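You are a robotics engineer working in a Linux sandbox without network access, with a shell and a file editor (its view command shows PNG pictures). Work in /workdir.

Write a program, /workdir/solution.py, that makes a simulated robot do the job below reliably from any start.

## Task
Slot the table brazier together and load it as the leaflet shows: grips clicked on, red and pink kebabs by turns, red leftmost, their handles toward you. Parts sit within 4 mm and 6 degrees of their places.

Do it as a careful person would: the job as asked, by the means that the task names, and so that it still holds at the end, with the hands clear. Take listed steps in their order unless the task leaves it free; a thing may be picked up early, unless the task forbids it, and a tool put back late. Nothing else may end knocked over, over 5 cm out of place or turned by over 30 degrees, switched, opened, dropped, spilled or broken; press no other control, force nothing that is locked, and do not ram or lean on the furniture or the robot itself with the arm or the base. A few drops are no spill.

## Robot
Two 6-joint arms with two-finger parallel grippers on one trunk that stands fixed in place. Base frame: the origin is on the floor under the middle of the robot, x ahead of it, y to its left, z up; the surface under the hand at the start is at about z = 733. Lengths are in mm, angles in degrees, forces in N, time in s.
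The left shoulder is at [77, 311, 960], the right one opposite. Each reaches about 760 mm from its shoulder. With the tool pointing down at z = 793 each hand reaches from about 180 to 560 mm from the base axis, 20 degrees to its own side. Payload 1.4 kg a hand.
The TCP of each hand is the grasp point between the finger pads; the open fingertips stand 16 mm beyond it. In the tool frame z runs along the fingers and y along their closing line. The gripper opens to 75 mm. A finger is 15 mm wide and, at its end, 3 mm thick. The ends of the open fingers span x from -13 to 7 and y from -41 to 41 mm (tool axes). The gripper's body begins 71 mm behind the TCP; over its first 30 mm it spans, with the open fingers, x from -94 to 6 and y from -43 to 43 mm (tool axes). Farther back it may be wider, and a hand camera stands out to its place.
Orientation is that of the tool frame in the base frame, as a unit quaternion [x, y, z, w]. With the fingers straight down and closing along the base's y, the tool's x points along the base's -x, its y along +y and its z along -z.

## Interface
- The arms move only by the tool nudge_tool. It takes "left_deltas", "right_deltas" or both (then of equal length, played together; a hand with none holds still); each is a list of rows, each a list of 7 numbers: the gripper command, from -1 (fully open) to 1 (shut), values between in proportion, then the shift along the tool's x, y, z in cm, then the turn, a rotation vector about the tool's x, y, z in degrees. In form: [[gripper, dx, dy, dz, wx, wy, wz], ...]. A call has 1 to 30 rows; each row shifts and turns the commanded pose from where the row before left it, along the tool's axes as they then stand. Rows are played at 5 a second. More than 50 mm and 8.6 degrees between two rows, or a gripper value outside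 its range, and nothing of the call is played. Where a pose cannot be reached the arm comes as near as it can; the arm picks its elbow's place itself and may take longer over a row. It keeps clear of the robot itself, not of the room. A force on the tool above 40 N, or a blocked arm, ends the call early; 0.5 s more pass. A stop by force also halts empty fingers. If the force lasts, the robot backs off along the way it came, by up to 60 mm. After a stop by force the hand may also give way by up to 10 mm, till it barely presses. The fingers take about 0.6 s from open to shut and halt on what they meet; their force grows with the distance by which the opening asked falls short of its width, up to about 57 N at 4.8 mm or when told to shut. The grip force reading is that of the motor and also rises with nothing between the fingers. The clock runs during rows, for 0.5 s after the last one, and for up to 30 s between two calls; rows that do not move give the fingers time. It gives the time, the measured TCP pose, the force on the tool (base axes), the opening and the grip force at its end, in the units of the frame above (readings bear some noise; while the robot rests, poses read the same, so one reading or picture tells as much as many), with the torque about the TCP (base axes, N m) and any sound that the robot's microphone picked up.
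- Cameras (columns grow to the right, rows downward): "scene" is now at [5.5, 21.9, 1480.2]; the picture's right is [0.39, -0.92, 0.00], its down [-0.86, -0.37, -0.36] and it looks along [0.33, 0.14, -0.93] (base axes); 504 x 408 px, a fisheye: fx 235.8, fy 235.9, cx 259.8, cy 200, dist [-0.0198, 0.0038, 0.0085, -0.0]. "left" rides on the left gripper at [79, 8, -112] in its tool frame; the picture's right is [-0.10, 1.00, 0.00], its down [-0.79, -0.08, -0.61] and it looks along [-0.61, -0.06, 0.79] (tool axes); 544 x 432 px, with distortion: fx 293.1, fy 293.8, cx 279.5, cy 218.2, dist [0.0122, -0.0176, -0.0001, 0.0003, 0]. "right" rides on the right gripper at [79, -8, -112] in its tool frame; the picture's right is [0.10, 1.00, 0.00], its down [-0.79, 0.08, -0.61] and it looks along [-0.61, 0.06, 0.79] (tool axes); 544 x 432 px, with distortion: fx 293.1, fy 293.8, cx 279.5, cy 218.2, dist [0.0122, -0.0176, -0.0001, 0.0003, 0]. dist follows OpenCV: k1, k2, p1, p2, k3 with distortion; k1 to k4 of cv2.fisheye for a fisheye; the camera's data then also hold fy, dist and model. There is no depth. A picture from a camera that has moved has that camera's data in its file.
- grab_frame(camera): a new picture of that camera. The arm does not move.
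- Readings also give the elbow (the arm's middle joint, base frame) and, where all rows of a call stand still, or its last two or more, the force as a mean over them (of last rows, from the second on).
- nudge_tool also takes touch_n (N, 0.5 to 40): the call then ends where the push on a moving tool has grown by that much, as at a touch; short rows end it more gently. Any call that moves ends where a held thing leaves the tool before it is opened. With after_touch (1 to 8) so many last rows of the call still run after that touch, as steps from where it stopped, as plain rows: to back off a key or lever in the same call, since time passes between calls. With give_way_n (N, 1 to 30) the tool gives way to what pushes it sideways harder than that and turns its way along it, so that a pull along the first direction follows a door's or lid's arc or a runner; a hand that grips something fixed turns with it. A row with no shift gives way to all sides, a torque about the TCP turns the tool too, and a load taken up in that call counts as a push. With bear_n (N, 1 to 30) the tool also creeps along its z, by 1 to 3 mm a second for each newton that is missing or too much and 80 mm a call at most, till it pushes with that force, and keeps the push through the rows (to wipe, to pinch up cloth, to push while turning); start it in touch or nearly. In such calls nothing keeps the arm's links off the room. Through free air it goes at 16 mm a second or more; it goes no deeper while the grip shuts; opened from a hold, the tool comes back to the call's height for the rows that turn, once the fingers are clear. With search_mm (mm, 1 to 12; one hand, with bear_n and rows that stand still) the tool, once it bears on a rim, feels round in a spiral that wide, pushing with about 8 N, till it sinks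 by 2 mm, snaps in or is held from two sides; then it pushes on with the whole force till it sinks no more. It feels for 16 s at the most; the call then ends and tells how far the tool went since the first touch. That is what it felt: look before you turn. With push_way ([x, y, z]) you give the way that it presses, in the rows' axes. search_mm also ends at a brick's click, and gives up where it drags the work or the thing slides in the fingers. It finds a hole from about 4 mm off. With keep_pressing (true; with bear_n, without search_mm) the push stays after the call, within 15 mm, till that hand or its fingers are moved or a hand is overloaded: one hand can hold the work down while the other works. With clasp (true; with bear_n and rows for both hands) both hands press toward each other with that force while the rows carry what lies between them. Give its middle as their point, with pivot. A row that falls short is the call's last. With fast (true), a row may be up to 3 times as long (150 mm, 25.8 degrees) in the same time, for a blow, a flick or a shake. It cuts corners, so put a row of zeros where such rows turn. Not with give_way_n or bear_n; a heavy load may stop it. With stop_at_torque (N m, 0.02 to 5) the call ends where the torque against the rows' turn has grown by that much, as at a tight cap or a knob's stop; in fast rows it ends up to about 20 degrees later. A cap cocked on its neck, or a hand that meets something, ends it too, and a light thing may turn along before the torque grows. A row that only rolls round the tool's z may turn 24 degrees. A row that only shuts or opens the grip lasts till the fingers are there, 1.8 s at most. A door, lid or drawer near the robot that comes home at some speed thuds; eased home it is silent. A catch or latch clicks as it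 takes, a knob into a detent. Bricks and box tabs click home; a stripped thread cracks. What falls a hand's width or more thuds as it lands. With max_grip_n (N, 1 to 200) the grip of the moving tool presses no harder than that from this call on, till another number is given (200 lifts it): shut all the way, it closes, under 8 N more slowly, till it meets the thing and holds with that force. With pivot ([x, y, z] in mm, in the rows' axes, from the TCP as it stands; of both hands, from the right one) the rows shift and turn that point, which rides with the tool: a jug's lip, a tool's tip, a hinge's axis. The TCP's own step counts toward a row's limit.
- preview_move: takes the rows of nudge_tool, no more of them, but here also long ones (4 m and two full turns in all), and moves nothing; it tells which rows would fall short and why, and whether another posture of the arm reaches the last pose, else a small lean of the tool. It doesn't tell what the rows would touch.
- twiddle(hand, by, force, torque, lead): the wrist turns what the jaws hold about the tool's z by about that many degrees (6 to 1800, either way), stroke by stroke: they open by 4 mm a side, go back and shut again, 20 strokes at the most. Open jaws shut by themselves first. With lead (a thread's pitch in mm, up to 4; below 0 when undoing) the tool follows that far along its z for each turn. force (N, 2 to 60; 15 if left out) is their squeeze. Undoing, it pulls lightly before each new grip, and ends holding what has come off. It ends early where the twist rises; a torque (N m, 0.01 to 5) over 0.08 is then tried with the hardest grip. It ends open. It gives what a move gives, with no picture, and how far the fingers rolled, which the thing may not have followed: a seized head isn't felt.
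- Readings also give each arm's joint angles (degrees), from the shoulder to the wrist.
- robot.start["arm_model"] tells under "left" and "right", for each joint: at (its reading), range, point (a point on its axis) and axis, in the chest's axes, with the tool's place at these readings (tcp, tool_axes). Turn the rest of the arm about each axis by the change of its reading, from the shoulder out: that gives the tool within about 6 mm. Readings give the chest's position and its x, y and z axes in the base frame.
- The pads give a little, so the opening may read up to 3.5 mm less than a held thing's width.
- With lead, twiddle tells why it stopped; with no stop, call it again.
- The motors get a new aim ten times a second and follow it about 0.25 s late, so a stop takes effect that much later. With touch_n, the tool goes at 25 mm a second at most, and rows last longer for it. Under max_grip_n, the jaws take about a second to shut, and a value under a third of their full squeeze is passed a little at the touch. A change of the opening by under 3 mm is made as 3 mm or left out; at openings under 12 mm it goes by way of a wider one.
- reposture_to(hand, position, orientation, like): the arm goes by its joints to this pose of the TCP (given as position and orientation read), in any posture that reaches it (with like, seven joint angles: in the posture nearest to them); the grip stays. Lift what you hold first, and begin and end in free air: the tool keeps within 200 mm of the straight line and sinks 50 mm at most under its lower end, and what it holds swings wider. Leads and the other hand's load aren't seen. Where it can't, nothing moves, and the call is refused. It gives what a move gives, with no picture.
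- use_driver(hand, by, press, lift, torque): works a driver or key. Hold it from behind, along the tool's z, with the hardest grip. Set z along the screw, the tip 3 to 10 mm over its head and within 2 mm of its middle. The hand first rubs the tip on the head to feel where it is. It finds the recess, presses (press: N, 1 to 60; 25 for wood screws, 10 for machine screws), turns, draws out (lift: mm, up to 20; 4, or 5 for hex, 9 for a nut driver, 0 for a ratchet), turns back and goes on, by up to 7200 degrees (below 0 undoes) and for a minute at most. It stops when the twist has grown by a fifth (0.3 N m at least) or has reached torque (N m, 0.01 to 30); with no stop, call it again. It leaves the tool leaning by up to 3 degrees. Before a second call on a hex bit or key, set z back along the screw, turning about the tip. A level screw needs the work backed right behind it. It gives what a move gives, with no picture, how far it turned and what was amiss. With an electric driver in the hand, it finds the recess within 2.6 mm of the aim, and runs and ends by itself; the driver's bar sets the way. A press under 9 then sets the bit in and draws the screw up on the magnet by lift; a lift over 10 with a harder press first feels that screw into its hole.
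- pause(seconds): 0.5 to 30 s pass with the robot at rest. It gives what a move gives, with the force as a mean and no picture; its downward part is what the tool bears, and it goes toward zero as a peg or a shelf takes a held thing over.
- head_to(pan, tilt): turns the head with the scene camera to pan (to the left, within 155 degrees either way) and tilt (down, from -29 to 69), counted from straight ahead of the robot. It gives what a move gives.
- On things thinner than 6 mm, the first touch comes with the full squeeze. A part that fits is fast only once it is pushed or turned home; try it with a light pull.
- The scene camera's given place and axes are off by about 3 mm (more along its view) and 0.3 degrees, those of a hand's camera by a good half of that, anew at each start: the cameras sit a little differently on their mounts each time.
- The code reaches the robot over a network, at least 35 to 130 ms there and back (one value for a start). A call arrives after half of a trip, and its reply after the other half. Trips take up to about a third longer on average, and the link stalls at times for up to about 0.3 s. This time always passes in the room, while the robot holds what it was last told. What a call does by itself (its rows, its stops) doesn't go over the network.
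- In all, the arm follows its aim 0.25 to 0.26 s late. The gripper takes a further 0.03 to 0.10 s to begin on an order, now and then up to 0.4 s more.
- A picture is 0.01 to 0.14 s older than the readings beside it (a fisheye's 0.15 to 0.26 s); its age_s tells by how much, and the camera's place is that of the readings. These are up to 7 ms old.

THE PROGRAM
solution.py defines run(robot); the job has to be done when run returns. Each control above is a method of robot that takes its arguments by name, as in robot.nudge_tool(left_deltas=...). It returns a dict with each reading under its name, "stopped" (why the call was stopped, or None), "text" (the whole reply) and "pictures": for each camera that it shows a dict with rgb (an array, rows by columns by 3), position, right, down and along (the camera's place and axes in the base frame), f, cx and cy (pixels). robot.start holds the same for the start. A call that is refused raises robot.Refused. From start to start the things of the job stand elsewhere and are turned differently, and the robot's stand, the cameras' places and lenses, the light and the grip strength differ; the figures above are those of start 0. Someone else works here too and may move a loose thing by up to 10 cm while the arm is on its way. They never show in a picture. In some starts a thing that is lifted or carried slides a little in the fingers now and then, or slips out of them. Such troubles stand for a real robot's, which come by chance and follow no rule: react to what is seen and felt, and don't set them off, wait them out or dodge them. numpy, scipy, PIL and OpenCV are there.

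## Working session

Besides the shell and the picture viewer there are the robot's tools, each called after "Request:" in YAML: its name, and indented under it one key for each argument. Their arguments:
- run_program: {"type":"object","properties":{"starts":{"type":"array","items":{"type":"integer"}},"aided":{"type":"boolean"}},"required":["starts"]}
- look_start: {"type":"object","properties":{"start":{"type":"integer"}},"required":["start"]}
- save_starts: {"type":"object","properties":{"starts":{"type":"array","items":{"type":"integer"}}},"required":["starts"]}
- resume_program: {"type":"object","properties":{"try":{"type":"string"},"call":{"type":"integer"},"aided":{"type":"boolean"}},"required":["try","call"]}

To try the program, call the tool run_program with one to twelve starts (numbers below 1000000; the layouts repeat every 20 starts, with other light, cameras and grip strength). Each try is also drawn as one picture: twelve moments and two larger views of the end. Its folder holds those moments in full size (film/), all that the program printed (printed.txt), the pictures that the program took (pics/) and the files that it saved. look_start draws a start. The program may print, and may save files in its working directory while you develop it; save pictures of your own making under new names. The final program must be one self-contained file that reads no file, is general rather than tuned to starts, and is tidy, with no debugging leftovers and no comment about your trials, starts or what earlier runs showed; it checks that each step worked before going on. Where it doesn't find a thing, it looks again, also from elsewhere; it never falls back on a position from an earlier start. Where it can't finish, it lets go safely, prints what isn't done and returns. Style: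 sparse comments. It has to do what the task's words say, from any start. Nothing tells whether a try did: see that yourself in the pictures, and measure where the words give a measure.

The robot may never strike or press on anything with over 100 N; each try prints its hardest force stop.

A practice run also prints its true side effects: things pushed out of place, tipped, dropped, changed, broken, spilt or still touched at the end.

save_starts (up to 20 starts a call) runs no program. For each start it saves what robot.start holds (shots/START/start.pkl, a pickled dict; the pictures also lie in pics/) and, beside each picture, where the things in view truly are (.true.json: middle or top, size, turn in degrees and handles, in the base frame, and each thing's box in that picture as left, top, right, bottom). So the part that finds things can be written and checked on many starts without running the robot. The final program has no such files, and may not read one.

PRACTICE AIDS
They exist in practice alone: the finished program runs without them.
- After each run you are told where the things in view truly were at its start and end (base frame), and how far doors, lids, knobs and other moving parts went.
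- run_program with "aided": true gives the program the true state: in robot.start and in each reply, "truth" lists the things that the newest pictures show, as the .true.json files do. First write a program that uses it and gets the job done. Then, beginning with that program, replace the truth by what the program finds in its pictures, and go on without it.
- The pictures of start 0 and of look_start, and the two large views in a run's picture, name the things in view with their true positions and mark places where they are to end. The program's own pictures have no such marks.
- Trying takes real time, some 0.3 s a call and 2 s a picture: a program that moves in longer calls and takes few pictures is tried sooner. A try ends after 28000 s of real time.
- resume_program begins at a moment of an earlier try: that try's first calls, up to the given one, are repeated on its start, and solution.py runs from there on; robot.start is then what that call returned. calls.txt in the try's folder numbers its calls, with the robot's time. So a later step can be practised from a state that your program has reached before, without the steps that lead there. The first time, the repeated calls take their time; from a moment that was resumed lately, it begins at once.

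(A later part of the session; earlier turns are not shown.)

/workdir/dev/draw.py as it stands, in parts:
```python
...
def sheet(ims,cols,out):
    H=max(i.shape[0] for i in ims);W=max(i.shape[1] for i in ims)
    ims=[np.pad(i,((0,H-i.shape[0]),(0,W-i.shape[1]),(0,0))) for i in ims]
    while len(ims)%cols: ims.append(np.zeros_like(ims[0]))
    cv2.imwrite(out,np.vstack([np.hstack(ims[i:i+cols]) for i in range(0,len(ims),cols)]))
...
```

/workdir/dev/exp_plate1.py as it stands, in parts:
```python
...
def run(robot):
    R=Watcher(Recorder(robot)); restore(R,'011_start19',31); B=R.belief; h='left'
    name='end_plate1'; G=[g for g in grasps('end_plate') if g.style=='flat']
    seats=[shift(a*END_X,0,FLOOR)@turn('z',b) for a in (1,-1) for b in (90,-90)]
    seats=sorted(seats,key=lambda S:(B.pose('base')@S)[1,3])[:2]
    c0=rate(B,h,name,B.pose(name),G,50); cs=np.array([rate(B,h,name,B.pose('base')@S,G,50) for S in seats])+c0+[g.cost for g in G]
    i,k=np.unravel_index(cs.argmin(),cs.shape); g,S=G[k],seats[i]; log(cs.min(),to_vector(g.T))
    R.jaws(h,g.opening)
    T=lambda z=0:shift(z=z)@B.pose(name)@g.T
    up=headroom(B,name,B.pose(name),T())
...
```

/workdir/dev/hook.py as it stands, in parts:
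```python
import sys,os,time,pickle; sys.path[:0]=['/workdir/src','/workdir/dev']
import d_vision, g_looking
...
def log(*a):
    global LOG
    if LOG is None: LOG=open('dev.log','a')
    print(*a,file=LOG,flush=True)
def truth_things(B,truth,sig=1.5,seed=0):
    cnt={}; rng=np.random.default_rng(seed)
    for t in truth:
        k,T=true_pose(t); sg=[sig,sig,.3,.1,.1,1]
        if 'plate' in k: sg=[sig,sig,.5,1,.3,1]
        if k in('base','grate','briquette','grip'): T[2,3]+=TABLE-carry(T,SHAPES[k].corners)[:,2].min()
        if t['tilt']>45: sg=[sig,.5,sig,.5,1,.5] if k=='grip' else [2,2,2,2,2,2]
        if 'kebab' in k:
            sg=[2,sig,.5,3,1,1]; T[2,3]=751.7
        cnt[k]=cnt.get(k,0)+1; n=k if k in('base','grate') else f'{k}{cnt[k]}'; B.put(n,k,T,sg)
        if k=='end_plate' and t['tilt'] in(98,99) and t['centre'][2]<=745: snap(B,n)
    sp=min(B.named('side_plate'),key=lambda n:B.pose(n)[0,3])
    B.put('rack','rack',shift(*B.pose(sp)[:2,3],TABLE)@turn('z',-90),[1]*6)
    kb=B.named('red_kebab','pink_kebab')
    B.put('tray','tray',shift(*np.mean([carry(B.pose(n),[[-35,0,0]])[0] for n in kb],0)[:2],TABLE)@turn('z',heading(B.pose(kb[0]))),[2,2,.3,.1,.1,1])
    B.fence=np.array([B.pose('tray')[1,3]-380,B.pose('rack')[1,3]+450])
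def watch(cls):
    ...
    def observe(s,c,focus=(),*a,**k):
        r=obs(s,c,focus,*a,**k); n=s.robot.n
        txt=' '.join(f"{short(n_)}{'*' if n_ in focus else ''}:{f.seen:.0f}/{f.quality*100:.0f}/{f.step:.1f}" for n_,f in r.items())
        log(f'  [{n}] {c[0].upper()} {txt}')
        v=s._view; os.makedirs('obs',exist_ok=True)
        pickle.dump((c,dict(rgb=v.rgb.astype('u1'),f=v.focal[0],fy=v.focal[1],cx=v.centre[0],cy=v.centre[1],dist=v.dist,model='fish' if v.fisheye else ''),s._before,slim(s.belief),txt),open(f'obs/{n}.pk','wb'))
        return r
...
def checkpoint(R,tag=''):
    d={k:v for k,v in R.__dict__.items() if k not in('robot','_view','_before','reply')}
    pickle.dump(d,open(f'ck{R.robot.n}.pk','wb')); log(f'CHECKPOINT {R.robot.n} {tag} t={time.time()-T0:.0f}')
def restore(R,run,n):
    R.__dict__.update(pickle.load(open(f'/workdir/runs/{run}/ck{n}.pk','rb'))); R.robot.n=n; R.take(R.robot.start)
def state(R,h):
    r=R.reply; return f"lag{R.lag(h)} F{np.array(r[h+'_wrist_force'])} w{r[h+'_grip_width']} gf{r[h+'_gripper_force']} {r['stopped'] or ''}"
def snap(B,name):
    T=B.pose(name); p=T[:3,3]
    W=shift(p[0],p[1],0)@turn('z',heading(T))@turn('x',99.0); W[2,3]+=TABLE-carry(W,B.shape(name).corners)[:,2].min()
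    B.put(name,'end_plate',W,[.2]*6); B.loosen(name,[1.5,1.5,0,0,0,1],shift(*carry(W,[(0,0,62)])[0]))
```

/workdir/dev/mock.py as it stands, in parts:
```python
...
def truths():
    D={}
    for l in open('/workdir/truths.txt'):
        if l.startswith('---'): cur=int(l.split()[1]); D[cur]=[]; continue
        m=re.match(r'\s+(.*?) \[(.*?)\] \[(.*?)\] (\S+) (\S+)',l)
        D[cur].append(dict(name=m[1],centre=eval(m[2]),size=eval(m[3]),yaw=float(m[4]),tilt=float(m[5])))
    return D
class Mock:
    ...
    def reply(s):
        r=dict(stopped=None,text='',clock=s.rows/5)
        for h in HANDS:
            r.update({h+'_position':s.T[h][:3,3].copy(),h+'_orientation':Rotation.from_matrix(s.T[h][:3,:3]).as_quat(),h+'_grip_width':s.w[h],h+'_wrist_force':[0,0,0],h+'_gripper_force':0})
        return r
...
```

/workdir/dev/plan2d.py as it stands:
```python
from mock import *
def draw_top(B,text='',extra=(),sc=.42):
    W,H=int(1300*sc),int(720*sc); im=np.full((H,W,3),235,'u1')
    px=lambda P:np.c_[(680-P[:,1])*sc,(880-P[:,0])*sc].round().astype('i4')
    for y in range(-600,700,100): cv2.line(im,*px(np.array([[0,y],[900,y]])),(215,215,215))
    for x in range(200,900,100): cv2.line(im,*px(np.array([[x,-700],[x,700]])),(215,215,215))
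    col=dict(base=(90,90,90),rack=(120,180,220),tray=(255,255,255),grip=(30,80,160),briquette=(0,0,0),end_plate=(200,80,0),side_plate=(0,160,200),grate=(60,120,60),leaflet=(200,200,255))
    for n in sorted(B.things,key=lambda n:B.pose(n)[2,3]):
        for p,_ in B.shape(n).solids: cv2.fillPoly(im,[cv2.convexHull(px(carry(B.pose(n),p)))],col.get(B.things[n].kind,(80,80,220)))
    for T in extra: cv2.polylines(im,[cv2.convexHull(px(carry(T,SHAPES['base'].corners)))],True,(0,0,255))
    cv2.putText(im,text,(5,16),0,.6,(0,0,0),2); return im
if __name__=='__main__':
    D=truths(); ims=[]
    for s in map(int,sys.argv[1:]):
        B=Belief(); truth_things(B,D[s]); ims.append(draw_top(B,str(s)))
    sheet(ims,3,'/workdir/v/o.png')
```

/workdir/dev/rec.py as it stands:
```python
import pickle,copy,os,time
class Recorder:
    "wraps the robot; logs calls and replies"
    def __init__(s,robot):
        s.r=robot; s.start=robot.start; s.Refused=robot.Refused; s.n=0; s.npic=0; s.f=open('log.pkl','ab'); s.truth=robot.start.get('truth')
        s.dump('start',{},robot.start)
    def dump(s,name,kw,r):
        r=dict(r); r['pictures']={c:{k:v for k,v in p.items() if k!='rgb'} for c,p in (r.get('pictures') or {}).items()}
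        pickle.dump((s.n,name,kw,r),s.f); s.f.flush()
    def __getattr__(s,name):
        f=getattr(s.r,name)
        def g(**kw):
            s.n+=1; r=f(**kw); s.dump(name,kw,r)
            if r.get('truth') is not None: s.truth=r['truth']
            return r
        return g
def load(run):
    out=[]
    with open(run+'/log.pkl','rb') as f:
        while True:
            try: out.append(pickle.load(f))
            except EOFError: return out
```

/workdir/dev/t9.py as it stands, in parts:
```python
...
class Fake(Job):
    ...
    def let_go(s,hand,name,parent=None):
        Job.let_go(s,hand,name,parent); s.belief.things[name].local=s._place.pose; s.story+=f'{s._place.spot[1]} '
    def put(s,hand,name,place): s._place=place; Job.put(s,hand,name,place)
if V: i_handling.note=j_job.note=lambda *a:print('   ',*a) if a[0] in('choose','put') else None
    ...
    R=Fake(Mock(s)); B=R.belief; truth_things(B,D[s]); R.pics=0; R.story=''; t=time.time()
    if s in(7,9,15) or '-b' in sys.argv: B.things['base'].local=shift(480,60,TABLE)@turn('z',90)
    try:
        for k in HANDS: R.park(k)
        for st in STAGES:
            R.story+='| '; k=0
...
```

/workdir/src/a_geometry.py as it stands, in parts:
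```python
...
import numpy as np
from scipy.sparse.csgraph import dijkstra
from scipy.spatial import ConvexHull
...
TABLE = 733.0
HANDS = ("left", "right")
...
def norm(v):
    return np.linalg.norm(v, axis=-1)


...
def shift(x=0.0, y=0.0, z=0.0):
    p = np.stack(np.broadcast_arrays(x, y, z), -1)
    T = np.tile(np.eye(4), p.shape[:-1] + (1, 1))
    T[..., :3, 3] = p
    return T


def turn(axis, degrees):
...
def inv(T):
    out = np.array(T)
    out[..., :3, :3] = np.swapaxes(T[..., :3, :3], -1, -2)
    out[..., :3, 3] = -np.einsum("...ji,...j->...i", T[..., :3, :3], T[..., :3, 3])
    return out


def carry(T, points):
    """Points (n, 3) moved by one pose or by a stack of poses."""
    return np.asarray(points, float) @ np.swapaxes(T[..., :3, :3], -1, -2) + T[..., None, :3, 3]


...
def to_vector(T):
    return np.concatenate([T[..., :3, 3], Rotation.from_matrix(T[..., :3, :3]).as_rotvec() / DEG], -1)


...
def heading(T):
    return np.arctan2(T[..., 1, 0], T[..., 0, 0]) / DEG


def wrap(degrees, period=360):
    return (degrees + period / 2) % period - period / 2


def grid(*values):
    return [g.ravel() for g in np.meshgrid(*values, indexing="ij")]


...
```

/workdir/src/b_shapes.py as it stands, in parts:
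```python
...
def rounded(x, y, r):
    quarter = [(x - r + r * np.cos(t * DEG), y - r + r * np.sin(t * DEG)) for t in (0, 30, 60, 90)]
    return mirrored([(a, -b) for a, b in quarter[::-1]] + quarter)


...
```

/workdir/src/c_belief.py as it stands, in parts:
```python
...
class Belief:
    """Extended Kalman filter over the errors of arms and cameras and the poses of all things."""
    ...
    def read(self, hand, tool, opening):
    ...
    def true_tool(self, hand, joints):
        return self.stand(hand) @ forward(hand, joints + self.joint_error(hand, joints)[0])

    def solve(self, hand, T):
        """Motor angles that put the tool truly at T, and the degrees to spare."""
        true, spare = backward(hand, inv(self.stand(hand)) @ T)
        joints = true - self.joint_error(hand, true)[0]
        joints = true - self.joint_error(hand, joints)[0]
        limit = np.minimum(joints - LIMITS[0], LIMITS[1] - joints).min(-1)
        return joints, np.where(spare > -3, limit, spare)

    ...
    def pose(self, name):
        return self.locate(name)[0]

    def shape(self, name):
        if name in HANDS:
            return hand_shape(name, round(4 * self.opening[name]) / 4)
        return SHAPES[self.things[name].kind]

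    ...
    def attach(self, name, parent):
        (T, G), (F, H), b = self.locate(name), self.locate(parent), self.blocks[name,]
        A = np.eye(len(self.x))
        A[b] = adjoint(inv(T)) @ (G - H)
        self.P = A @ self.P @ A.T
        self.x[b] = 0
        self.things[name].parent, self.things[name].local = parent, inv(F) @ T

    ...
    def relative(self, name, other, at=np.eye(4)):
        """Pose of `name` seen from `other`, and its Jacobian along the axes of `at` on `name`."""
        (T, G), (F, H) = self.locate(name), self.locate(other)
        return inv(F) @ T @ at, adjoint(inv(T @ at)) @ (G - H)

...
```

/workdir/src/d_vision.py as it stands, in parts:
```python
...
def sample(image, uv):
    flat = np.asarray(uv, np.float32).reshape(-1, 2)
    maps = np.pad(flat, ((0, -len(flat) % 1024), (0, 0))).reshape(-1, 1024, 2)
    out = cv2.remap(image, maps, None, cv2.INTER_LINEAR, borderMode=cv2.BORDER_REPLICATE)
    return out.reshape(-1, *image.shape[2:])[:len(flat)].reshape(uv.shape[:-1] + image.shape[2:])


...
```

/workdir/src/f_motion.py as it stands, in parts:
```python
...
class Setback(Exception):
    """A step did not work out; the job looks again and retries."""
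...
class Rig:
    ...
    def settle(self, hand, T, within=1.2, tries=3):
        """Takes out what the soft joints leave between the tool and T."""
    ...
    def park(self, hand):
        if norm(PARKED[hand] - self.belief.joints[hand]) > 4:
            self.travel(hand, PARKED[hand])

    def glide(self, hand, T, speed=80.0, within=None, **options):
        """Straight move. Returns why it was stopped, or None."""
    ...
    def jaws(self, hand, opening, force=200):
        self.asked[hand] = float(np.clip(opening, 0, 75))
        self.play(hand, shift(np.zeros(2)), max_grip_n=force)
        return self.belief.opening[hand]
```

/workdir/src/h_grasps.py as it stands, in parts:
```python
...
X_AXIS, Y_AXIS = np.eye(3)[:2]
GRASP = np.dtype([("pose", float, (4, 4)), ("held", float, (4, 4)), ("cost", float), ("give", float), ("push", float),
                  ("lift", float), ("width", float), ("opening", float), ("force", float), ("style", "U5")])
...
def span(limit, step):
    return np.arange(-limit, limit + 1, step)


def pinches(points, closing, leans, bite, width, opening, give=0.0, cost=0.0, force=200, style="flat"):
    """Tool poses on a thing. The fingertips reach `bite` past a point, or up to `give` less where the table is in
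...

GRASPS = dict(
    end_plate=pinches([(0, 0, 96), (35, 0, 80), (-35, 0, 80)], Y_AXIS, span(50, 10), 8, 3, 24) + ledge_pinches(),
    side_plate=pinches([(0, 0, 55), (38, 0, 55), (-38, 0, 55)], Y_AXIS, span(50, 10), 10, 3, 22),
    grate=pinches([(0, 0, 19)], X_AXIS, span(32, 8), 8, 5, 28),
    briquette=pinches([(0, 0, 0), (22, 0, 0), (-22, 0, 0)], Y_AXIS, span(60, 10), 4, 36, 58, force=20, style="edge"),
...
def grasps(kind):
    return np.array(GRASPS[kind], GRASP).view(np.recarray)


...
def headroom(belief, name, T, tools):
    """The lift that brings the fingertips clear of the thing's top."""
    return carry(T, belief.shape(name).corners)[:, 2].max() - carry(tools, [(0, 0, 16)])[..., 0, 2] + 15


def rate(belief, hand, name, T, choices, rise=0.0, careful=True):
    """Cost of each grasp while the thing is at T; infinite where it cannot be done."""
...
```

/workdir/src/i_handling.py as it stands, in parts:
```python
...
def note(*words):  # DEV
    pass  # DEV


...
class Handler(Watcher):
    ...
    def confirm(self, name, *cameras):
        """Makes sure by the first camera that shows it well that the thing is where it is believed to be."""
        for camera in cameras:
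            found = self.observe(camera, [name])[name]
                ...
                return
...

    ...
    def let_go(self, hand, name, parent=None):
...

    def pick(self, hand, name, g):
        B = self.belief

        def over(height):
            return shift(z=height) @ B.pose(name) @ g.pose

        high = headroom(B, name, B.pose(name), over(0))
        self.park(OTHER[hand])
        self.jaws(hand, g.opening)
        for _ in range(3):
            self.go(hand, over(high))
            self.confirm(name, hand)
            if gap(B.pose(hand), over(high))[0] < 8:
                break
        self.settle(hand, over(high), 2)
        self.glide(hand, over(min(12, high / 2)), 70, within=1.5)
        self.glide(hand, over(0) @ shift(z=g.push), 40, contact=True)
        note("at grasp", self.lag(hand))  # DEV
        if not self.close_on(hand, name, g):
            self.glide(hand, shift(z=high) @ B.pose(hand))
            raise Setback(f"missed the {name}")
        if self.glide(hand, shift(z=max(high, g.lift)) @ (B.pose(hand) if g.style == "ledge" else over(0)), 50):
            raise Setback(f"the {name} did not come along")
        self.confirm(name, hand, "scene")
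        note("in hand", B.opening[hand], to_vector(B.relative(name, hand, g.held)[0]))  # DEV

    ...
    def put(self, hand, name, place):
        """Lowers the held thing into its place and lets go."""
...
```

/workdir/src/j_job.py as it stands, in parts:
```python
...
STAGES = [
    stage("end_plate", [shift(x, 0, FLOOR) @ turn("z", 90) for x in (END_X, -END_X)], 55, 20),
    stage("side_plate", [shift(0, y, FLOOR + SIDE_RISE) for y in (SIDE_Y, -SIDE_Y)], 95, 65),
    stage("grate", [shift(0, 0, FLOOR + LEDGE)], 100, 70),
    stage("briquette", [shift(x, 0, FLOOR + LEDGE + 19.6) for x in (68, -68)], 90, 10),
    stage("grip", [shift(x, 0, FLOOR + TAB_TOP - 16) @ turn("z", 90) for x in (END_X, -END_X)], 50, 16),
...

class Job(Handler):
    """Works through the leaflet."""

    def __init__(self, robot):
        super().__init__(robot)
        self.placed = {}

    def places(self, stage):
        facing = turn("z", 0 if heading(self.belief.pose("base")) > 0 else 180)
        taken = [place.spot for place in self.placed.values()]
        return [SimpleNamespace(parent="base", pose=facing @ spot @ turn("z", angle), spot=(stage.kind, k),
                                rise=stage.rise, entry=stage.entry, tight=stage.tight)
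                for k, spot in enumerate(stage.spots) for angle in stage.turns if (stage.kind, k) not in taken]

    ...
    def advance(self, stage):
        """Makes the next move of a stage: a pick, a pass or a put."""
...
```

View /workdir/v/o.png

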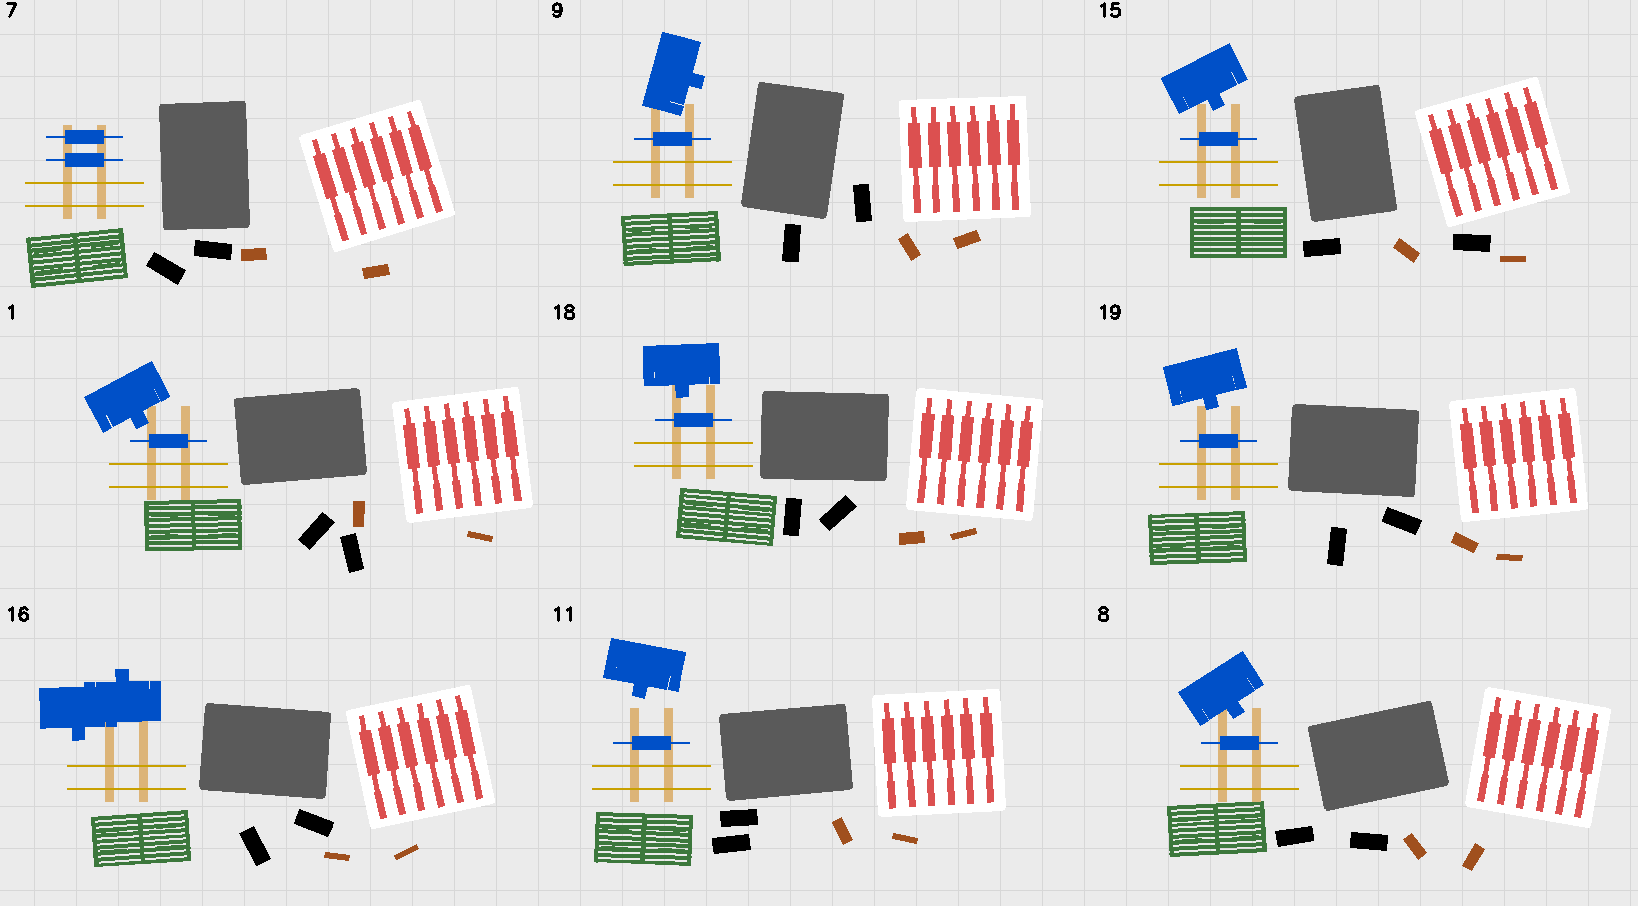

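```bash
cd /workdir; cat >> dev/hook.py <<'E'
def upgrade(R):
    B=R.belief
    if not hasattr(B,'pressing'): B.pressing=dict.fromkeys(HANDS,0.0)
def tr(R,key):
    return [(t['centre'],t['yaw'],t['tilt']) for t in R.robot.truth if key in t['name']]
E
cat > solution.py <<'E'
import sys; sys.path[:0]=['/workdir/src','/workdir/dev']
import i_handling,j_job
from j_job import *
from hook import *
i_handling.note=j_job.note=lambda *a:log('   ',*a)
watch(Watcher)
def run(robot):
    R=Job(Recorder(robot)); restore(R,'011_start19',31); upgrade(R); B=R.belief; h='left'
    for k in HANDS: R.command[k]=R.aim[k]=B.joints[k]
    y=101*np.sign(carry(inv(B.pose('base')),[(0,0,0)])[0,1])
    G=np.array(pinches([(0,y,14)],Y_AXIS,span(20,10),3,3,22),GRASP).view(np.recarray)
    c=rate(B,h,'base',B.pose('base'),G); log(c); g=G[c.argmin()]
    T=lambda z=0:shift(z=z)@B.pose('base')@g.pose
    R.jaws(h,g.opening); R.go(h,T(45)); R.observe(h,['base']); R.settle(h,T(45),2); R.glide(h,T(14),60,within=1.2)
    R.glide(h,T(0),40,contact=True); log('at',to_vector(B.relative('base',h,g.pose)[0]),state(R,h))
    R.jaws(h,0); log('closed',state(R,h)); checkpoint(R,'pinched')
    A=B.pose(h); B.attach('base',h); R.grasp[h]=g
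    for d in range(8,41,8):
        for _ in range(2):
            R.glide(h,shift(-d)@A,40); log(d,to_vector(B.pose(h))[:3]-A[:3,3],gap(B.pose(h),A)[1].round(1),state(R,h),R.trim[h],np.array(R.reply[h+'_torque']))
        R.robot.grab_frame(camera='scene'); log(tr(R,'base'))
    for a in (4,8,12,16):
        c=B.pose('base')[:3,3]; W=shift(*c)@turn('z',4)@shift(*-c)@B.true_tool(h,R.aim[h])
        for _ in range(2):
            R.glide(h,W,40); log(a,to_vector(inv(W)@B.pose(h)),state(R,h),R.trim[h],np.array(R.reply[h+'_torque']))
        R.robot.grab_frame(camera='scene'); log(tr(R,'base'),B.pose('base')[:3,3],heading(B.pose('base')))
    R.let_go(h,'base'); R.glide(h,shift(z=50)@B.pose(h)); R.park(h)
E
```

```text
(no output)
```

Request:
resume_program:
  try: "011_start19"
  call: 31
  aided: true

```text
start 19: the program ran to its end; ended at 110 s after 38 calls; force stops 0; side effects: none; picture: runs/018_start19/film.png
truly, at the start (base frame, mm): brazier base middle [527.0, 58.0, 747.0], turned -93.0 degrees; brazier end plate middle [550.0, 380.0, 801.0], turned -90.0 degrees; notched side plate middle [440.0, 380.0, 776.0], turned -90.0 degrees; brazier end plate middle [688.0, 409.0, 744.0], turned -76.0 degrees; notched side plate middle [495.0, 380.0, 776.0], turned -90.0 degrees; coal grate middle [319.0, 430.0, 749.0], turned -88.0 degrees; charcoal briquette middle [360.0, -56.0, 749.0], turned 69.0 degrees; charcoal briquette middle [299.0, 97.0, 749.0], turned 174.0 degrees; lamb cube kebab middle [504.0, -218.0, 751.0], turned -84.0 degrees; minced kebab middle [514.0, -312.0, 751.0], turned -84.0 degrees; lamb cube kebab middle [509.0, -265.0, 751.0], turned -84.0 degrees; minced kebab middle [528.0, -452.0, 751.0], turned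 -84.0 degrees; lamb cube kebab middle [523.0, -405.0, 751.0], turned -84.0 degrees; minced kebab middle [519.0, -358.0, 751.0], turned -84.0 degrees; wooden carrying grip middle [308.0, -206.0, 739.0], turned 64.0 degrees; wooden carrying grip middle [273.0, -313.0, 746.0], turned -94.0 degrees
truly, at the end (base frame, mm): brazier base middle [486.0, 53.0, 747.0], turned -80.0 degrees; brazier end plate middle [550.0, 380.0, 801.0], turned -90.0 degrees; notched side plate middle [440.0, 380.0, 776.0], turned -90.0 degrees; brazier end plate middle [688.0, 409.0, 744.0], turned -76.0 degrees; notched side plate middle [495.0, 380.0, 776.0], turned -90.0 degrees; coal grate middle [319.0, 430.0, 749.0], turned -88.0 degrees; charcoal briquette middle [354.0, -56.0, 749.0], turned 76.0 degrees; charcoal briquette middle [299.0, 97.0, 749.0], turned 174.0 degrees; lamb cube kebab middle [504.0, -218.0, 751.0], turned -84.0 degrees; minced kebab middle [514.0, -312.0, 751.0], turned -84.0 degrees; lamb cube kebab middle [509.0, -265.0, 751.0], turned -84.0 degrees; minced kebab middle [528.0, -452.0, 751.0], turned -84.0 degrees; lamb cube kebab middle [523.0, -405.0, 751.0], turned -84.0 degrees; minced kebab middle [519.0, -358.0, 751.0], turned -84.0 degrees; wooden carrying grip middle [308.0, -206.0, 739.0], turned 64.0 degrees; wooden carrying grip middle [273.0, -313.0, 746.0], turned -94.0 degrees
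```

```bash
cd /workdir; cat runs/018_start19/dev.log; tail -5 runs/018_start19/printed.txt
```

```text
[inf 0.2 0.2 0.4 1.2 inf inf 2.5 1.2 1.1]
  [34] L Q2:20/100/0.9 T:8/79/0.3 B*:13/92/1.4
at [ 0.4 -0.2 -0.4 -0.1 -0.  -0.2] lag[ 0.2 -0.4 -0.4] F[-3.9  2.6  1. ] w22.2 gf0.0 
closed lag[-0.2 -0.4 -0.9] F[ 3.2 -1.9  2.1] w2.7 gf52.8 
CHECKPOINT 38 pinched t=10
8 [-1.9 -1.1  0.5] 1.1 lag[ 1.5 -0.3  0.2] F[ 8.  -2.2 -3.2] w2.7 gf52.7  [-0.2 -0.1  0.3  0.6 -0.3 -0.2] [-0.1  0.4  0.1]
8 [-5.2 -1.   0.5] 0.9 lag[ 0.7 -0.3  0.1] F[ 8.3 -2.3 -3. ] w2.7 gf53.4  [-0.3  0.1  0.   1.3 -0.3 -0.3] [-0.   0.4  0.1]
[([524.0, 58.0, 747.0], -93.0, 0)]
16 [-11.6  -1.8   0.2] 1.4 lag[ 1.1 -0.5  0.1] F[ 8.9 -3.1 -2.2] w3.1 gf52.7  [-0.2  0.3 -0.3  2.4 -0.7 -0.5] [-0.1  0.4  0.1]
16 [-13.9  -1.3  -0.3] 0.4 lag[ 0.5 -0.3 -0.1] F[-0.1  4.2  0.7] w2.7 gf52.8  [-0.2  0.1  0.1  2.4 -0.8 -0.7] [-0.1  0.2  0.1]
[([516.0, 57.0, 747.0], -94.0, 0)]
24 [-21.8  -1.1   0.2] 0.8 lag[ 0.6 -0.3  0.1] F[ 8.4 -3.  -3.6] w2.7 gf52.6  [-0.2  0.2 -0.1  3.1 -0.9 -0.8] [0.  0.3 0. ]
24 [-24.3  -0.8  -0.3] 0.3 lag[-0.1 -0.2 -0.1] F[-0.4  3.6  0.1] w2.7 gf53.0  [-0.1  0.2 -0.   3.  -0.9 -1. ] [-0.3  0.1 -0. ]
[([506.0, 57.0, 747.0], -94.0, 0)]
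32 [-29.6  -0.9   0.3] 0.4 lag[ 0.6 -0.2  0.1] F[ 8.4 -2.7 -2.9] w2.7 gf53.0  [-0.2  0.1  0.3  3.  -0.9 -1.3] [-0.   0.1  0. ]
32 [-32.   -0.8   0.2] 0.3 lag[ 0.  -0.2  0.1] F[ 7.8 -3.6 -3. ] w2.7 gf52.5  [-0.1  0.2  0.1  3.3 -0.9 -1.2] [ 0.1  0.3 -0.1]
[([498.0, 58.0, 747.0], -94.0, 0)]
40 [-40.    0.1   0.3] 0.3 lag[-0.   0.   0.1] F[ 8.5 -3.9 -2.3] w2.7 gf53.2  [-0.1  0.3 -0.1  3.5 -1.1 -1.3] [ 0.   0.2 -0.1]
40 [-40.2   0.4  -0.6] 0.2 lag[-0.1  0.1 -0.1] F[ 5.2 -2.5  1.5] w2.7 gf52.8  [-0.1  0.2  0.   3.3 -1.1 -1.3] [ 0.1  0.2 -0.1]
[([490.0, 58.0, 747.0], -94.0, 0)]
4 [ 3.4 -2.6  0.1  0.9  1.   2.4] lag[-0.7  0.9 -0. ] F[-1.7  4.7  1.7] w2.7 gf53.1  [-0.   0.1 -0.   2.4 -1.1 -3. ] [-0.2 -0.2 -0.5]
4 [ 2.6 -2.  -0.3  0.7  0.7  1.3] lag[-0.5  0.7  0.1] F[-3.6  5.9  0.3] w2.7 gf53.2  [ 0.   0.1  0.   1.7 -1.2 -4. ] [ 0.2 -0.3 -0.7]
[([486.0, 56.0, 747.0], -92.0, 0)] [483.8  59.5 731.2] -90.52471753639993
8 [ 1.3 -2.   0.2  0.4  0.2  0.8] lag[-0.5  0.3 -0.1] F[-3.   4.2  0.5] w2.7 gf52.7  [ 0.1  0.2 -0.2  1.5 -1.1 -4.5] [-0.1 -0.2 -0.8]
8 [-0.1 -1.1  0.1  0.4  0.1 -0. ] lag[-0.3 -0.  -0. ] F[-3.3  3.7  0.6] w2.7 gf53.1  [ 0.1  0.  -0.   1.2 -0.9 -4.4] [ 0.  -0.3 -0.8]
[([485.0, 55.0, 747.0], -88.0, 0)] [483.1  59.4 730.7] -86.1482165732089
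12 [-0.1 -0.8  0.   0.2  0.1  0.6] lag[-0.2 -0.1 -0. ] F[-3.4  4.   0.4] w2.7 gf53.1  [ 0.2  0.1 -0.1  1.1 -0.9 -4.8] [ 0.1 -0.2 -0.8]
12 [-0.1 -0.4  0.1  0.2  0.1  0.3] lag[-0.1 -0.  -0. ] F[-3.1  2.8  1.7] w3.1 gf53.1  [ 0.2 -0.   0.   0.9 -0.8 -5. ] [-0.  -0.3 -0.9]
[([485.0, 53.0, 747.0], -84.0, 0)] [483.   58.8 730.5] -82.41854662579867
16 [ 0.2 -0.1  0.3  0.3 -0.1  0.4] lag[-0.   0.1 -0.1] F[-3.4  3.   0.2] w3.1 gf53.3  [ 0.2 -0.  -0.   0.9 -0.6 -5.3] [ 0.1 -0.3 -0.9]
16 [-1.4  0.1  0.  -0.1 -0.2 -0.4] lag[ 0.1 -0.3 -0. ] F[ 2.  -1.4  1.1] w3.1 gf52.9  [ 0.2 -0.1  0.1  1.  -0.6 -5. ] [ 0.  -0.2 -0.8]
[([486.0, 53.0, 747.0], -80.0, 0)] [483.4  58.2 730.8] -77.94910249326507
```

```bash
cd /workdir; python3 - <<'E'
def sub(f,a,b,n=1):
    s=open(f).read(); assert a in s,(f,a); open(f,'w').write(s.replace(a,b,n))
sub('src/h_grasps.py','''GRASPS = dict(
''','''GRASPS = dict(
    base=pinches([(x, y, 14) for x in (0, 60, -60) for y in (101, -101)], Y_AXIS, span(20, 10), 3, 3, 22)
    + pinches([(x, 0, 14) for x in (148.5, -148.5)], X_AXIS, span(20, 10), 3, 3, 22),
''')
sub('src/a_geometry.py','from scipy.sparse.csgraph','from scipy.sparse import coo_matrix\nfrom scipy.sparse.csgraph')
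sub('src/j_job.py','''class Job(Handler):''','''def reach_cost(belief, bases):
    """How awkward the far side plate, the hardest part to reach, is for each pose of the base."""
    side, choices = STAGES[1], grasps("side_plate")
    seats = shift(z=side.rise) @ bases @ shift(0, -SIDE_Y * np.sign(heading(bases)), FLOOR + SIDE_RISE)
    tools = seats[:, None] @ choices.pose
    costs = [np.where(spare > 4, 20 / np.maximum(spare, 1) + extra, np.inf) + choices.cost - choices.pose[:, 2, 2]
             for hand, extra in (("left", 0), ("right", 3)) for spare in [belief.solve(hand, tools)[1]]]
    return np.min(costs, (0, 2))


def floor_room(belief, skip, points):
    """Distance of points on the table from the footprints of the things."""
    free = np.ones((800, 500), np.uint8)
    for name in belief.things:
        for corners, _ in belief.shape(name).solids * (name != skip):
            pixels = carry(belief.pose(name), corners)[:, :2] / 2 + (0, 400)
            cv2.fillConvexPoly(free, cv2.convexHull(pixels.round().astype(np.int32)), 0)
    signed = cv2.distanceTransform(free, cv2.DIST_L2, 5) - cv2.distanceTransform(1 - free, cv2.DIST_L2, 5)
    return 2 * sample(signed, points[..., :2] / 2 + (0, 400))


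def plan_slide(belief):
    """Poses that slide the base past its neighbours till it lies across, with all its seats in reach."""
    start = belief.pose("base")
    askew = abs(wrap(heading(start) - 90, 180))
    if askew < 18 and np.isfinite(reach_cost(belief, start[None])[0]):
        return []
    axes = span(120, 8), span(128, 8), span(110 if askew > 40 else 20 + 5 * round(askew / 5), 5)
    dx, dy, angle = grid(*axes)
    poses = shift(dx, dy) @ start @ turn("z", angle)
    ring = np.array(rounded(150, 102.5, 10))
    outline = np.vstack([np.linspace(a, b, int(norm(a - b) / 14) + 1, False) for a, b in zip(ring, np.roll(ring, 1, 0))])
    room = floor_room(belief, "base", carry(poses, np.c_[outline, 0 * outline[:, 0]])).min(1)
    crowding = np.minimum(np.exp((14 - room) / 5), 1e4)
    index = np.arange(len(poses)).reshape([len(axis) for axis in axes])
    edges = []
    for step in list(itertools.product((-1, 0, 1), repeat=3))[14:]:
        a, b = (index[tuple(slice(max(s * k, 0), n + min(s * k, 0)) for k, n in zip(step, index.shape))].ravel()
                for s in (1, -1))
        edges.append((norm(np.array(step) * (8, 8, 12)) * (1 + (crowding[a] + crowding[b]) / 4), a, b))
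    weight, a, b = np.concatenate(edges, 1)
    graph = coo_matrix((weight, (a.astype(int), b.astype(int))), (len(poses),) * 2)
    cost, before = dijkstra(graph, False, len(poses) // 2, return_predecessors=True)
    askew = np.abs(wrap(heading(poses) - 90, 180))
    cost += np.where(askew < 14, 60 * crowding + 2 * askew, np.inf)
    goals = np.argsort(cost + 4 * np.maximum(poses[:, 0, 3] - 510, 0))[:500]
    route = [goals[np.argmin(cost[goals] + 40 * reach_cost(belief, poses[goals]))]]
    while before[route[-1]] >= 0:
        route.append(before[route[-1]])
    note("slide", poses[route[0]][:2, 3], heading(poses[route[0]]), room[route[::-1]].round())  # DEV
    return list(poses[route[-2::-1]])


class Job(Handler):''')
sub('src/j_job.py','''    def places(self, stage):''','''    def slide_base(self, route):
        """Pinches the rim of the base and slides it along the first part of the route."""
        B, choices, route = self.belief, grasps("base"), route[:9]
        costs = np.array([[rate(B, hand, "base", T, choices) for T in [B.pose("base")] + route[::-3][::-1]]
                          for hand in HANDS]).max(1) + choices.cost
        if not np.isfinite(costs.min()):
            if len(route) == 1:
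                raise Setback("no hold on the base")
            return self.slide_base(route[:len(route) // 2])
        k, best = np.unravel_index(costs.argmin(), costs.shape)
        hand, g = HANDS[k], choices[best]
        self.seize(hand, "base", g)
        local = inv(B.pose("base")) @ B.pose(hand)
        try:
            for T in route + route[-1:]:
                if self.glide(hand, T @ local, 45):
                    raise Setback("the base is stuck")
        finally:
            self.let_go(hand, "base")
            T = B.pose("base")
            B.put("base", "base", shift(*T[:2, 3], TABLE - 4) @ turn("z", heading(T)), [5, 5, 0.4, 0.1, 0.1, 2.5])
        self.glide(hand, shift(z=60) @ B.pose(hand))
        self.confirm("base", hand, "scene")

    def places(self, stage):''')
s=open('src/i_handling.py').read()
s=s.replace('''    def pick(self, hand, name, g):
        B = self.belief
''','''    def seize(self, hand, name, g):
        """Looks at the thing from above, goes down and shuts the fingers on it."""
        B = self.belief
''')
a=s.index("        if self.glide(hand, shift(z=max(high, g.lift))"); b=s.index('            raise Setback(f"the {name} did not come along")')
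s=s[:a]+'''
    def pick(self, hand, name, g):
        B = self.belief
        self.seize(hand, name, g)
        T = B.pose(hand)
        if self.glide(hand, shift(z=max(headroom(B, name, B.pose(name), T), g.lift)) @ T, 50):
'''+s[b:]
open('src/i_handling.py','w').write(s)
E
cd dev; python3 - <<'E'
from mock import *
D=truths(); B=Belief(); truth_things(B,D[19]); print(B.pose('base')[2,3])
E
cat > t11.py <<'E'
from plan2d import *
import j_job
from j_job import *
j_job.note=print
D=truths(); ims=[]
for s in range(20):
    B=Belief(); truth_things(B,D[s]); t=time.time(); r=plan_slide(B)
    if r: print(s,B.pose('base')[:2,3],len(r),reach_cost(B,r[-1][None]),round(time.time()-t,1)); ims.append(draw_top(B,str(s),r[::-3]))
sheet(ims,3,'/workdir/v/o.png')
E
python3 t11.py
```

```text
729.0
slide [517. 102.] -88.0 [26. 34. 39.]
0 [517. 102.] 2 [1.7] 0.3
slide [521. -50.] 100.0 [29. 32. 31. 28. 27. 25.]
1 [561. -34.] 5 [1.9] 0.2
slide [511. 162.] 102.00000000000001 [28. 38. 43. 39. 39. 37. 31. 22. 19. 20. 21. 23. 28. 33. 39. 40. 38.]
7 [487. 194.] 16 [1.3] 0.4
slide [540.  70.] 102.00000000000001 [26. 27. 23. 21. 25. 27. 23. 21. 22. 26. 32. 35. 31. 27. 21.]
9 [524.  94.] 14 [1.5] 0.4
slide [532.  69.] 102.99999999999999 [45. 53. 58. 56. 47. 48. 42. 38. 25. 17. 22. 23. 22. 17. 15. 14. 16. 19. 22. 21. 21. 22.]
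15 [516.  77.] 21 [1.2] 0.4
slide [515.  50.] -84.0 [31. 31. 29.]
16 [531.  50.] 2 [1.4] 0.3
slide [546.  26.] -86.0 [21. 21. 14.]
18 [562.  18.] 2 [3.1] 0.2
slide [519.  58.] -83.0 [27. 33. 34.]
19 [527.  58.] 2 [1.4] 0.2
```

View /workdir/v/o.png

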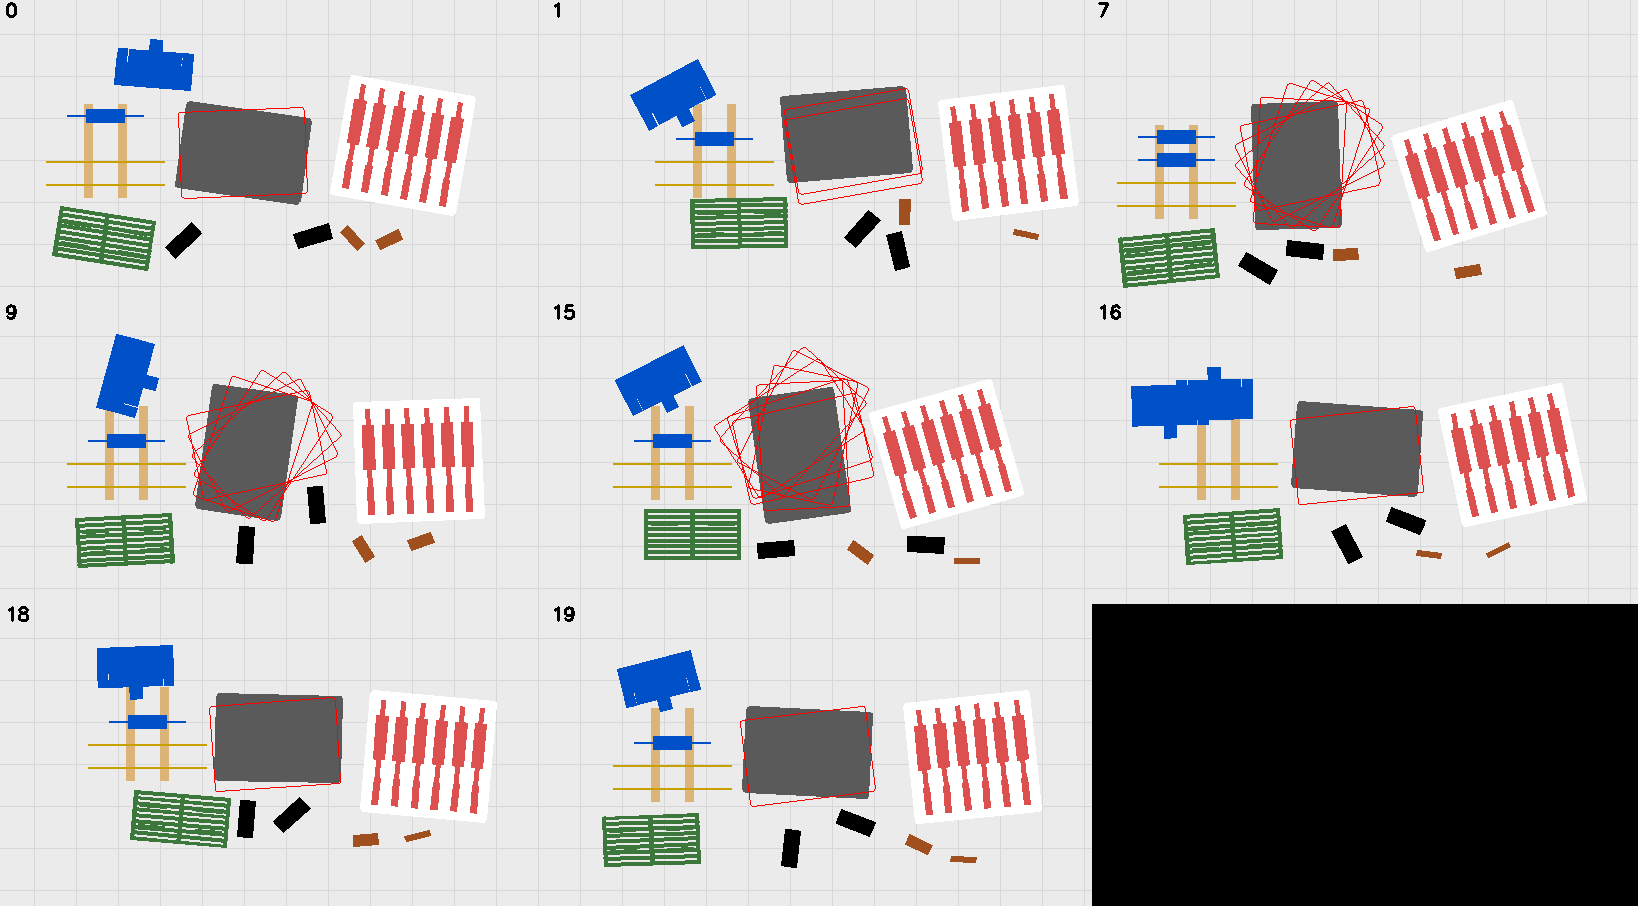

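```bash
cd /workdir; sed -i "s/if k in('base','grate','briquette','grip'): T/if k in('grate','briquette','grip'): T/" dev/hook.py; sed -i 's/shift(\*T\[:2, 3\], TABLE - 4)/shift(*T[:2, 3], TABLE)/' src/j_job.py
python3 - <<'E'
s=open('dev/t9.py').read()
s=s.replace("    if s in(7,9,15) or '-b' in sys.argv: B.things['base'].local=shift(480,60,TABLE)@turn('z',90)\n","")
s=s.replace("        for st in STAGES:","        for k in range(6):\n            r=plan_slide(B)\n            if not r: break\n            R.slide_base(r)\n        for st in STAGES:")
s=s.replace("Job.let_go(s,hand,name,parent); s.belief","Job.let_go(s,hand,name,parent)\n        if parent: s.belief")
open('dev/t9.py','w').write(s)
E
cd dev; (python3 t9.py 0 1 2 3 4 5 6 7 8 9 > ../v/a.txt &  python3 t9.py 10 11 12 13 14 15 16 17 18 19 > ../v/b.txt; wait); cat ../v/a.txt ../v/b.txt
```

```text
0 [519.  102.1] R !!Setback('out of reach') calls 17 pics 1 1s
1 [520.3 -50.3] R| L0 LR1 | L0 LRL1 |  !!Setback('no way to take the grate to its place') calls 123 pics 34 10s
2 [454.  22.] | L0 LR1 | L0 L1 | L0 | L0 R1 | R1 RL0 | R0 R1 R2 | R0 R1 R2  calls 262 pics 83 18s
3 [513.  92.] | L0 LR1 | L0 L1 | L0 | L0 L1 | R1 L0 | R0 R1 R2 | R0 R1 R2  calls 266 pics 79 14s
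4 [465. 123.] | L0 LR1 | L0 L1 | L0 | L0 L1 | R1 R0 | R0 L1 RLRLRLRLRL !!AssertionError('loop') calls 288 pics 97 19s
5 [483.  -2.] | L0 LR1 | L0 L1 | L0 | R1 L0 | R1 RL0 | R0 R1 R2 | R0 R1 R2  calls 273 pics 83 18s
6 [488.  82.] | L0 LR1 | L0 L1 | L0 | L0 L1 | R1 RL0 | R0 R1 R2 | R0 R1 R2  calls 277 pics 83 20s
7 [511.6 162.4] LL| L0 L1 | L0 L1 | L0 | L0 L1 | R1 L !!Setback('no way to pass the grip2 over') calls 176 pics 46 10s
8 [519.   0.] | L0 LR1 | L0 L1 | L0 | L0 L1 | R0 LR1 | R0 R1 R2 | R0 R1 R2  calls 270 pics 83 17s
9 [539.2  71.9] LL| L0 LR1 | L0 L1 | L0 | L0 L1 | RL0 R !!Setback('no way to pass the grip2 over') calls 195 pics 54 14s
10 [439. 113.] | L0 L1 | L0 L1 | L0 | L0 L1 | L0 R1 | R0 L1 RLRLRLRLRL !!AssertionError('loop') calls 270 pics 93 22s
11 [528. 110.] | L0 LR1 | L0  !!Setback('no way to take the side_plate to its place') calls 59 pics 19 4s
12 [473.  -1.] | L0 LR1 | L0 L1 | L0 | R1 L0 | R1 RL0 | R0 R1 R2 | R0 R1 R2  calls 260 pics 83 18s
13 [493.  84.] | L0 LR1 | L0 L1 | L0 | L0 L1 | L0 R1 | R0 R1 R2 | R0 R1 R2  calls 270 pics 79 21s
14 [507. 110.] | L0 LR1 | L0 L1 | L0 | L0 L1 | R1 R !!Setback('no way to pass the grip2 over') calls 146 pics 46 13s
15 [532.2  70.1] LLL| L0 LR1 | L0 L1 | L0 | L0 L1 | R1 L0 | R0 R1 R2 | R0 R1 R2  calls 327 pics 85 19s
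16 [516.9  50. ] R| LR1 LR0 | L0 L1 | L0 | L0 L1 | L0 R1 | R0 R1 R2 | R0 R1 R2  calls 288 pics 85 22s
17 [491.  90.] | LR1 LRL0 | L0 L1 | L0 | L0 LRL1 | L0 L1 | R0 L1 R2 | R0 R1 R2  calls 290 pics 95 22s
18 [546.7  25.5] R !!Setback('out of reach') calls 13 pics 1 0s
19 [519.6  58.2] R| L0 LR1 | L0 L1 | L0 | L0 L1 | R1 R0 | R0 R1 R2 | R0 R1 R2  calls 274 pics 81 16s
```

```bash
cd /workdir; cat > solution.py <<'E'
import sys; sys.path[:0]=['/workdir/src','/workdir/dev']
import i_handling,j_job,traceback
from j_job import *
from hook import *
i_handling.note=j_job.note=lambda *a:log('   ',*a)
watch(Watcher)
KEY=dict(end_plate='end plate',side_plate='side plate',grate='grate',briquette='briq',grip='grip',red_kebab='lamb',pink_kebab='minced')
def run(robot):
    R=Job(Recorder(robot)); restore(R,'011_start19',31); upgrade(R); B=R.belief
    for k in HANDS: R.command[k]=R.aim[k]=B.joints[k]
    snap(B,'end_plate2'); log(B.pose('base')[:3,3])
    try:
        for k in range(3):
            r=plan_slide(B)
            if not r: break
            R.slide_base(r); log(tr(R,'base'),B.pose('base')[:3,3],heading(B.pose('base')))
        for st in STAGES[:4]:
            for k in range(8):
                if not R.places(st): break
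                checkpoint(R,st.kind); R.advance(st); log(tr(R,KEY[st.kind]))
        checkpoint(R,'end')
    except Exception: log(traceback.format_exc())
E
```

```text
(no output)
```

Request:
resume_program:
  try: "011_start19"
  call: 31
  aided: true

```text
start 19: the program ran to its end; ended at 245 s after 99 calls; force stops 0; side effects: none; picture: runs/019_start19/film.png
truly, at the start (base frame, mm): brazier base middle [527.0, 58.0, 747.0], turned -93.0 degrees; brazier end plate middle [550.0, 380.0, 801.0], turned -90.0 degrees; notched side plate middle [440.0, 380.0, 776.0], turned -90.0 degrees; brazier end plate middle [688.0, 409.0, 744.0], turned -76.0 degrees; notched side plate middle [495.0, 380.0, 776.0], turned -90.0 degrees; coal grate middle [319.0, 430.0, 749.0], turned -88.0 degrees; charcoal briquette middle [360.0, -56.0, 749.0], turned 69.0 degrees; charcoal briquette middle [299.0, 97.0, 749.0], turned 174.0 degrees; lamb cube kebab middle [504.0, -218.0, 751.0], turned -84.0 degrees; minced kebab middle [514.0, -312.0, 751.0], turned -84.0 degrees; lamb cube kebab middle [509.0, -265.0, 751.0], turned -84.0 degrees; minced kebab middle [528.0, -452.0, 751.0], turned -84.0 degrees; lamb cube kebab middle [523.0, -405.0, 751.0], turned -84.0 degrees; minced kebab middle [519.0, -358.0, 751.0], turned -84.0 degrees; wooden carrying grip middle [308.0, -206.0, 739.0], turned 64.0 degrees; wooden carrying grip middle [273.0, -313.0, 746.0], turned -94.0 degrees
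truly, at the end (base frame, mm): brazier base middle [531.0, 59.0, 747.0], turned -87.0 degrees; brazier end plate middle [524.0, 180.0, 803.0], turned -177.0 degrees; notched side plate middle [467.0, 55.0, 809.0], turned 93.0 degrees; brazier end plate middle [539.0, -64.0, 804.0], turned 3.0 degrees; notched side plate middle [495.0, 380.0, 776.0], turned -90.0 degrees; coal grate middle [319.0, 430.0, 749.0], turned -88.0 degrees; charcoal briquette middle [360.0, -56.0, 749.0], turned 69.0 degrees; charcoal briquette middle [299.0, 97.0, 749.0], turned 174.0 degrees; lamb cube kebab middle [504.0, -218.0, 751.0], turned -84.0 degrees; minced kebab middle [514.0, -312.0, 751.0], turned -84.0 degrees; lamb cube kebab middle [509.0, -265.0, 751.0], turned -84.0 degrees; minced kebab middle [528.0, -452.0, 751.0], turned -84.0 degrees; lamb cube kebab middle [523.0, -405.0, 751.0], turned -84.0 degrees; minced kebab middle [519.0, -358.0, 751.0], turned -84.0 degrees; wooden carrying grip middle [308.0, -206.0, 739.0], turned 64.0 degrees; wooden carrying grip middle [273.0, -313.0, 746.0], turned -94.0 degrees
```

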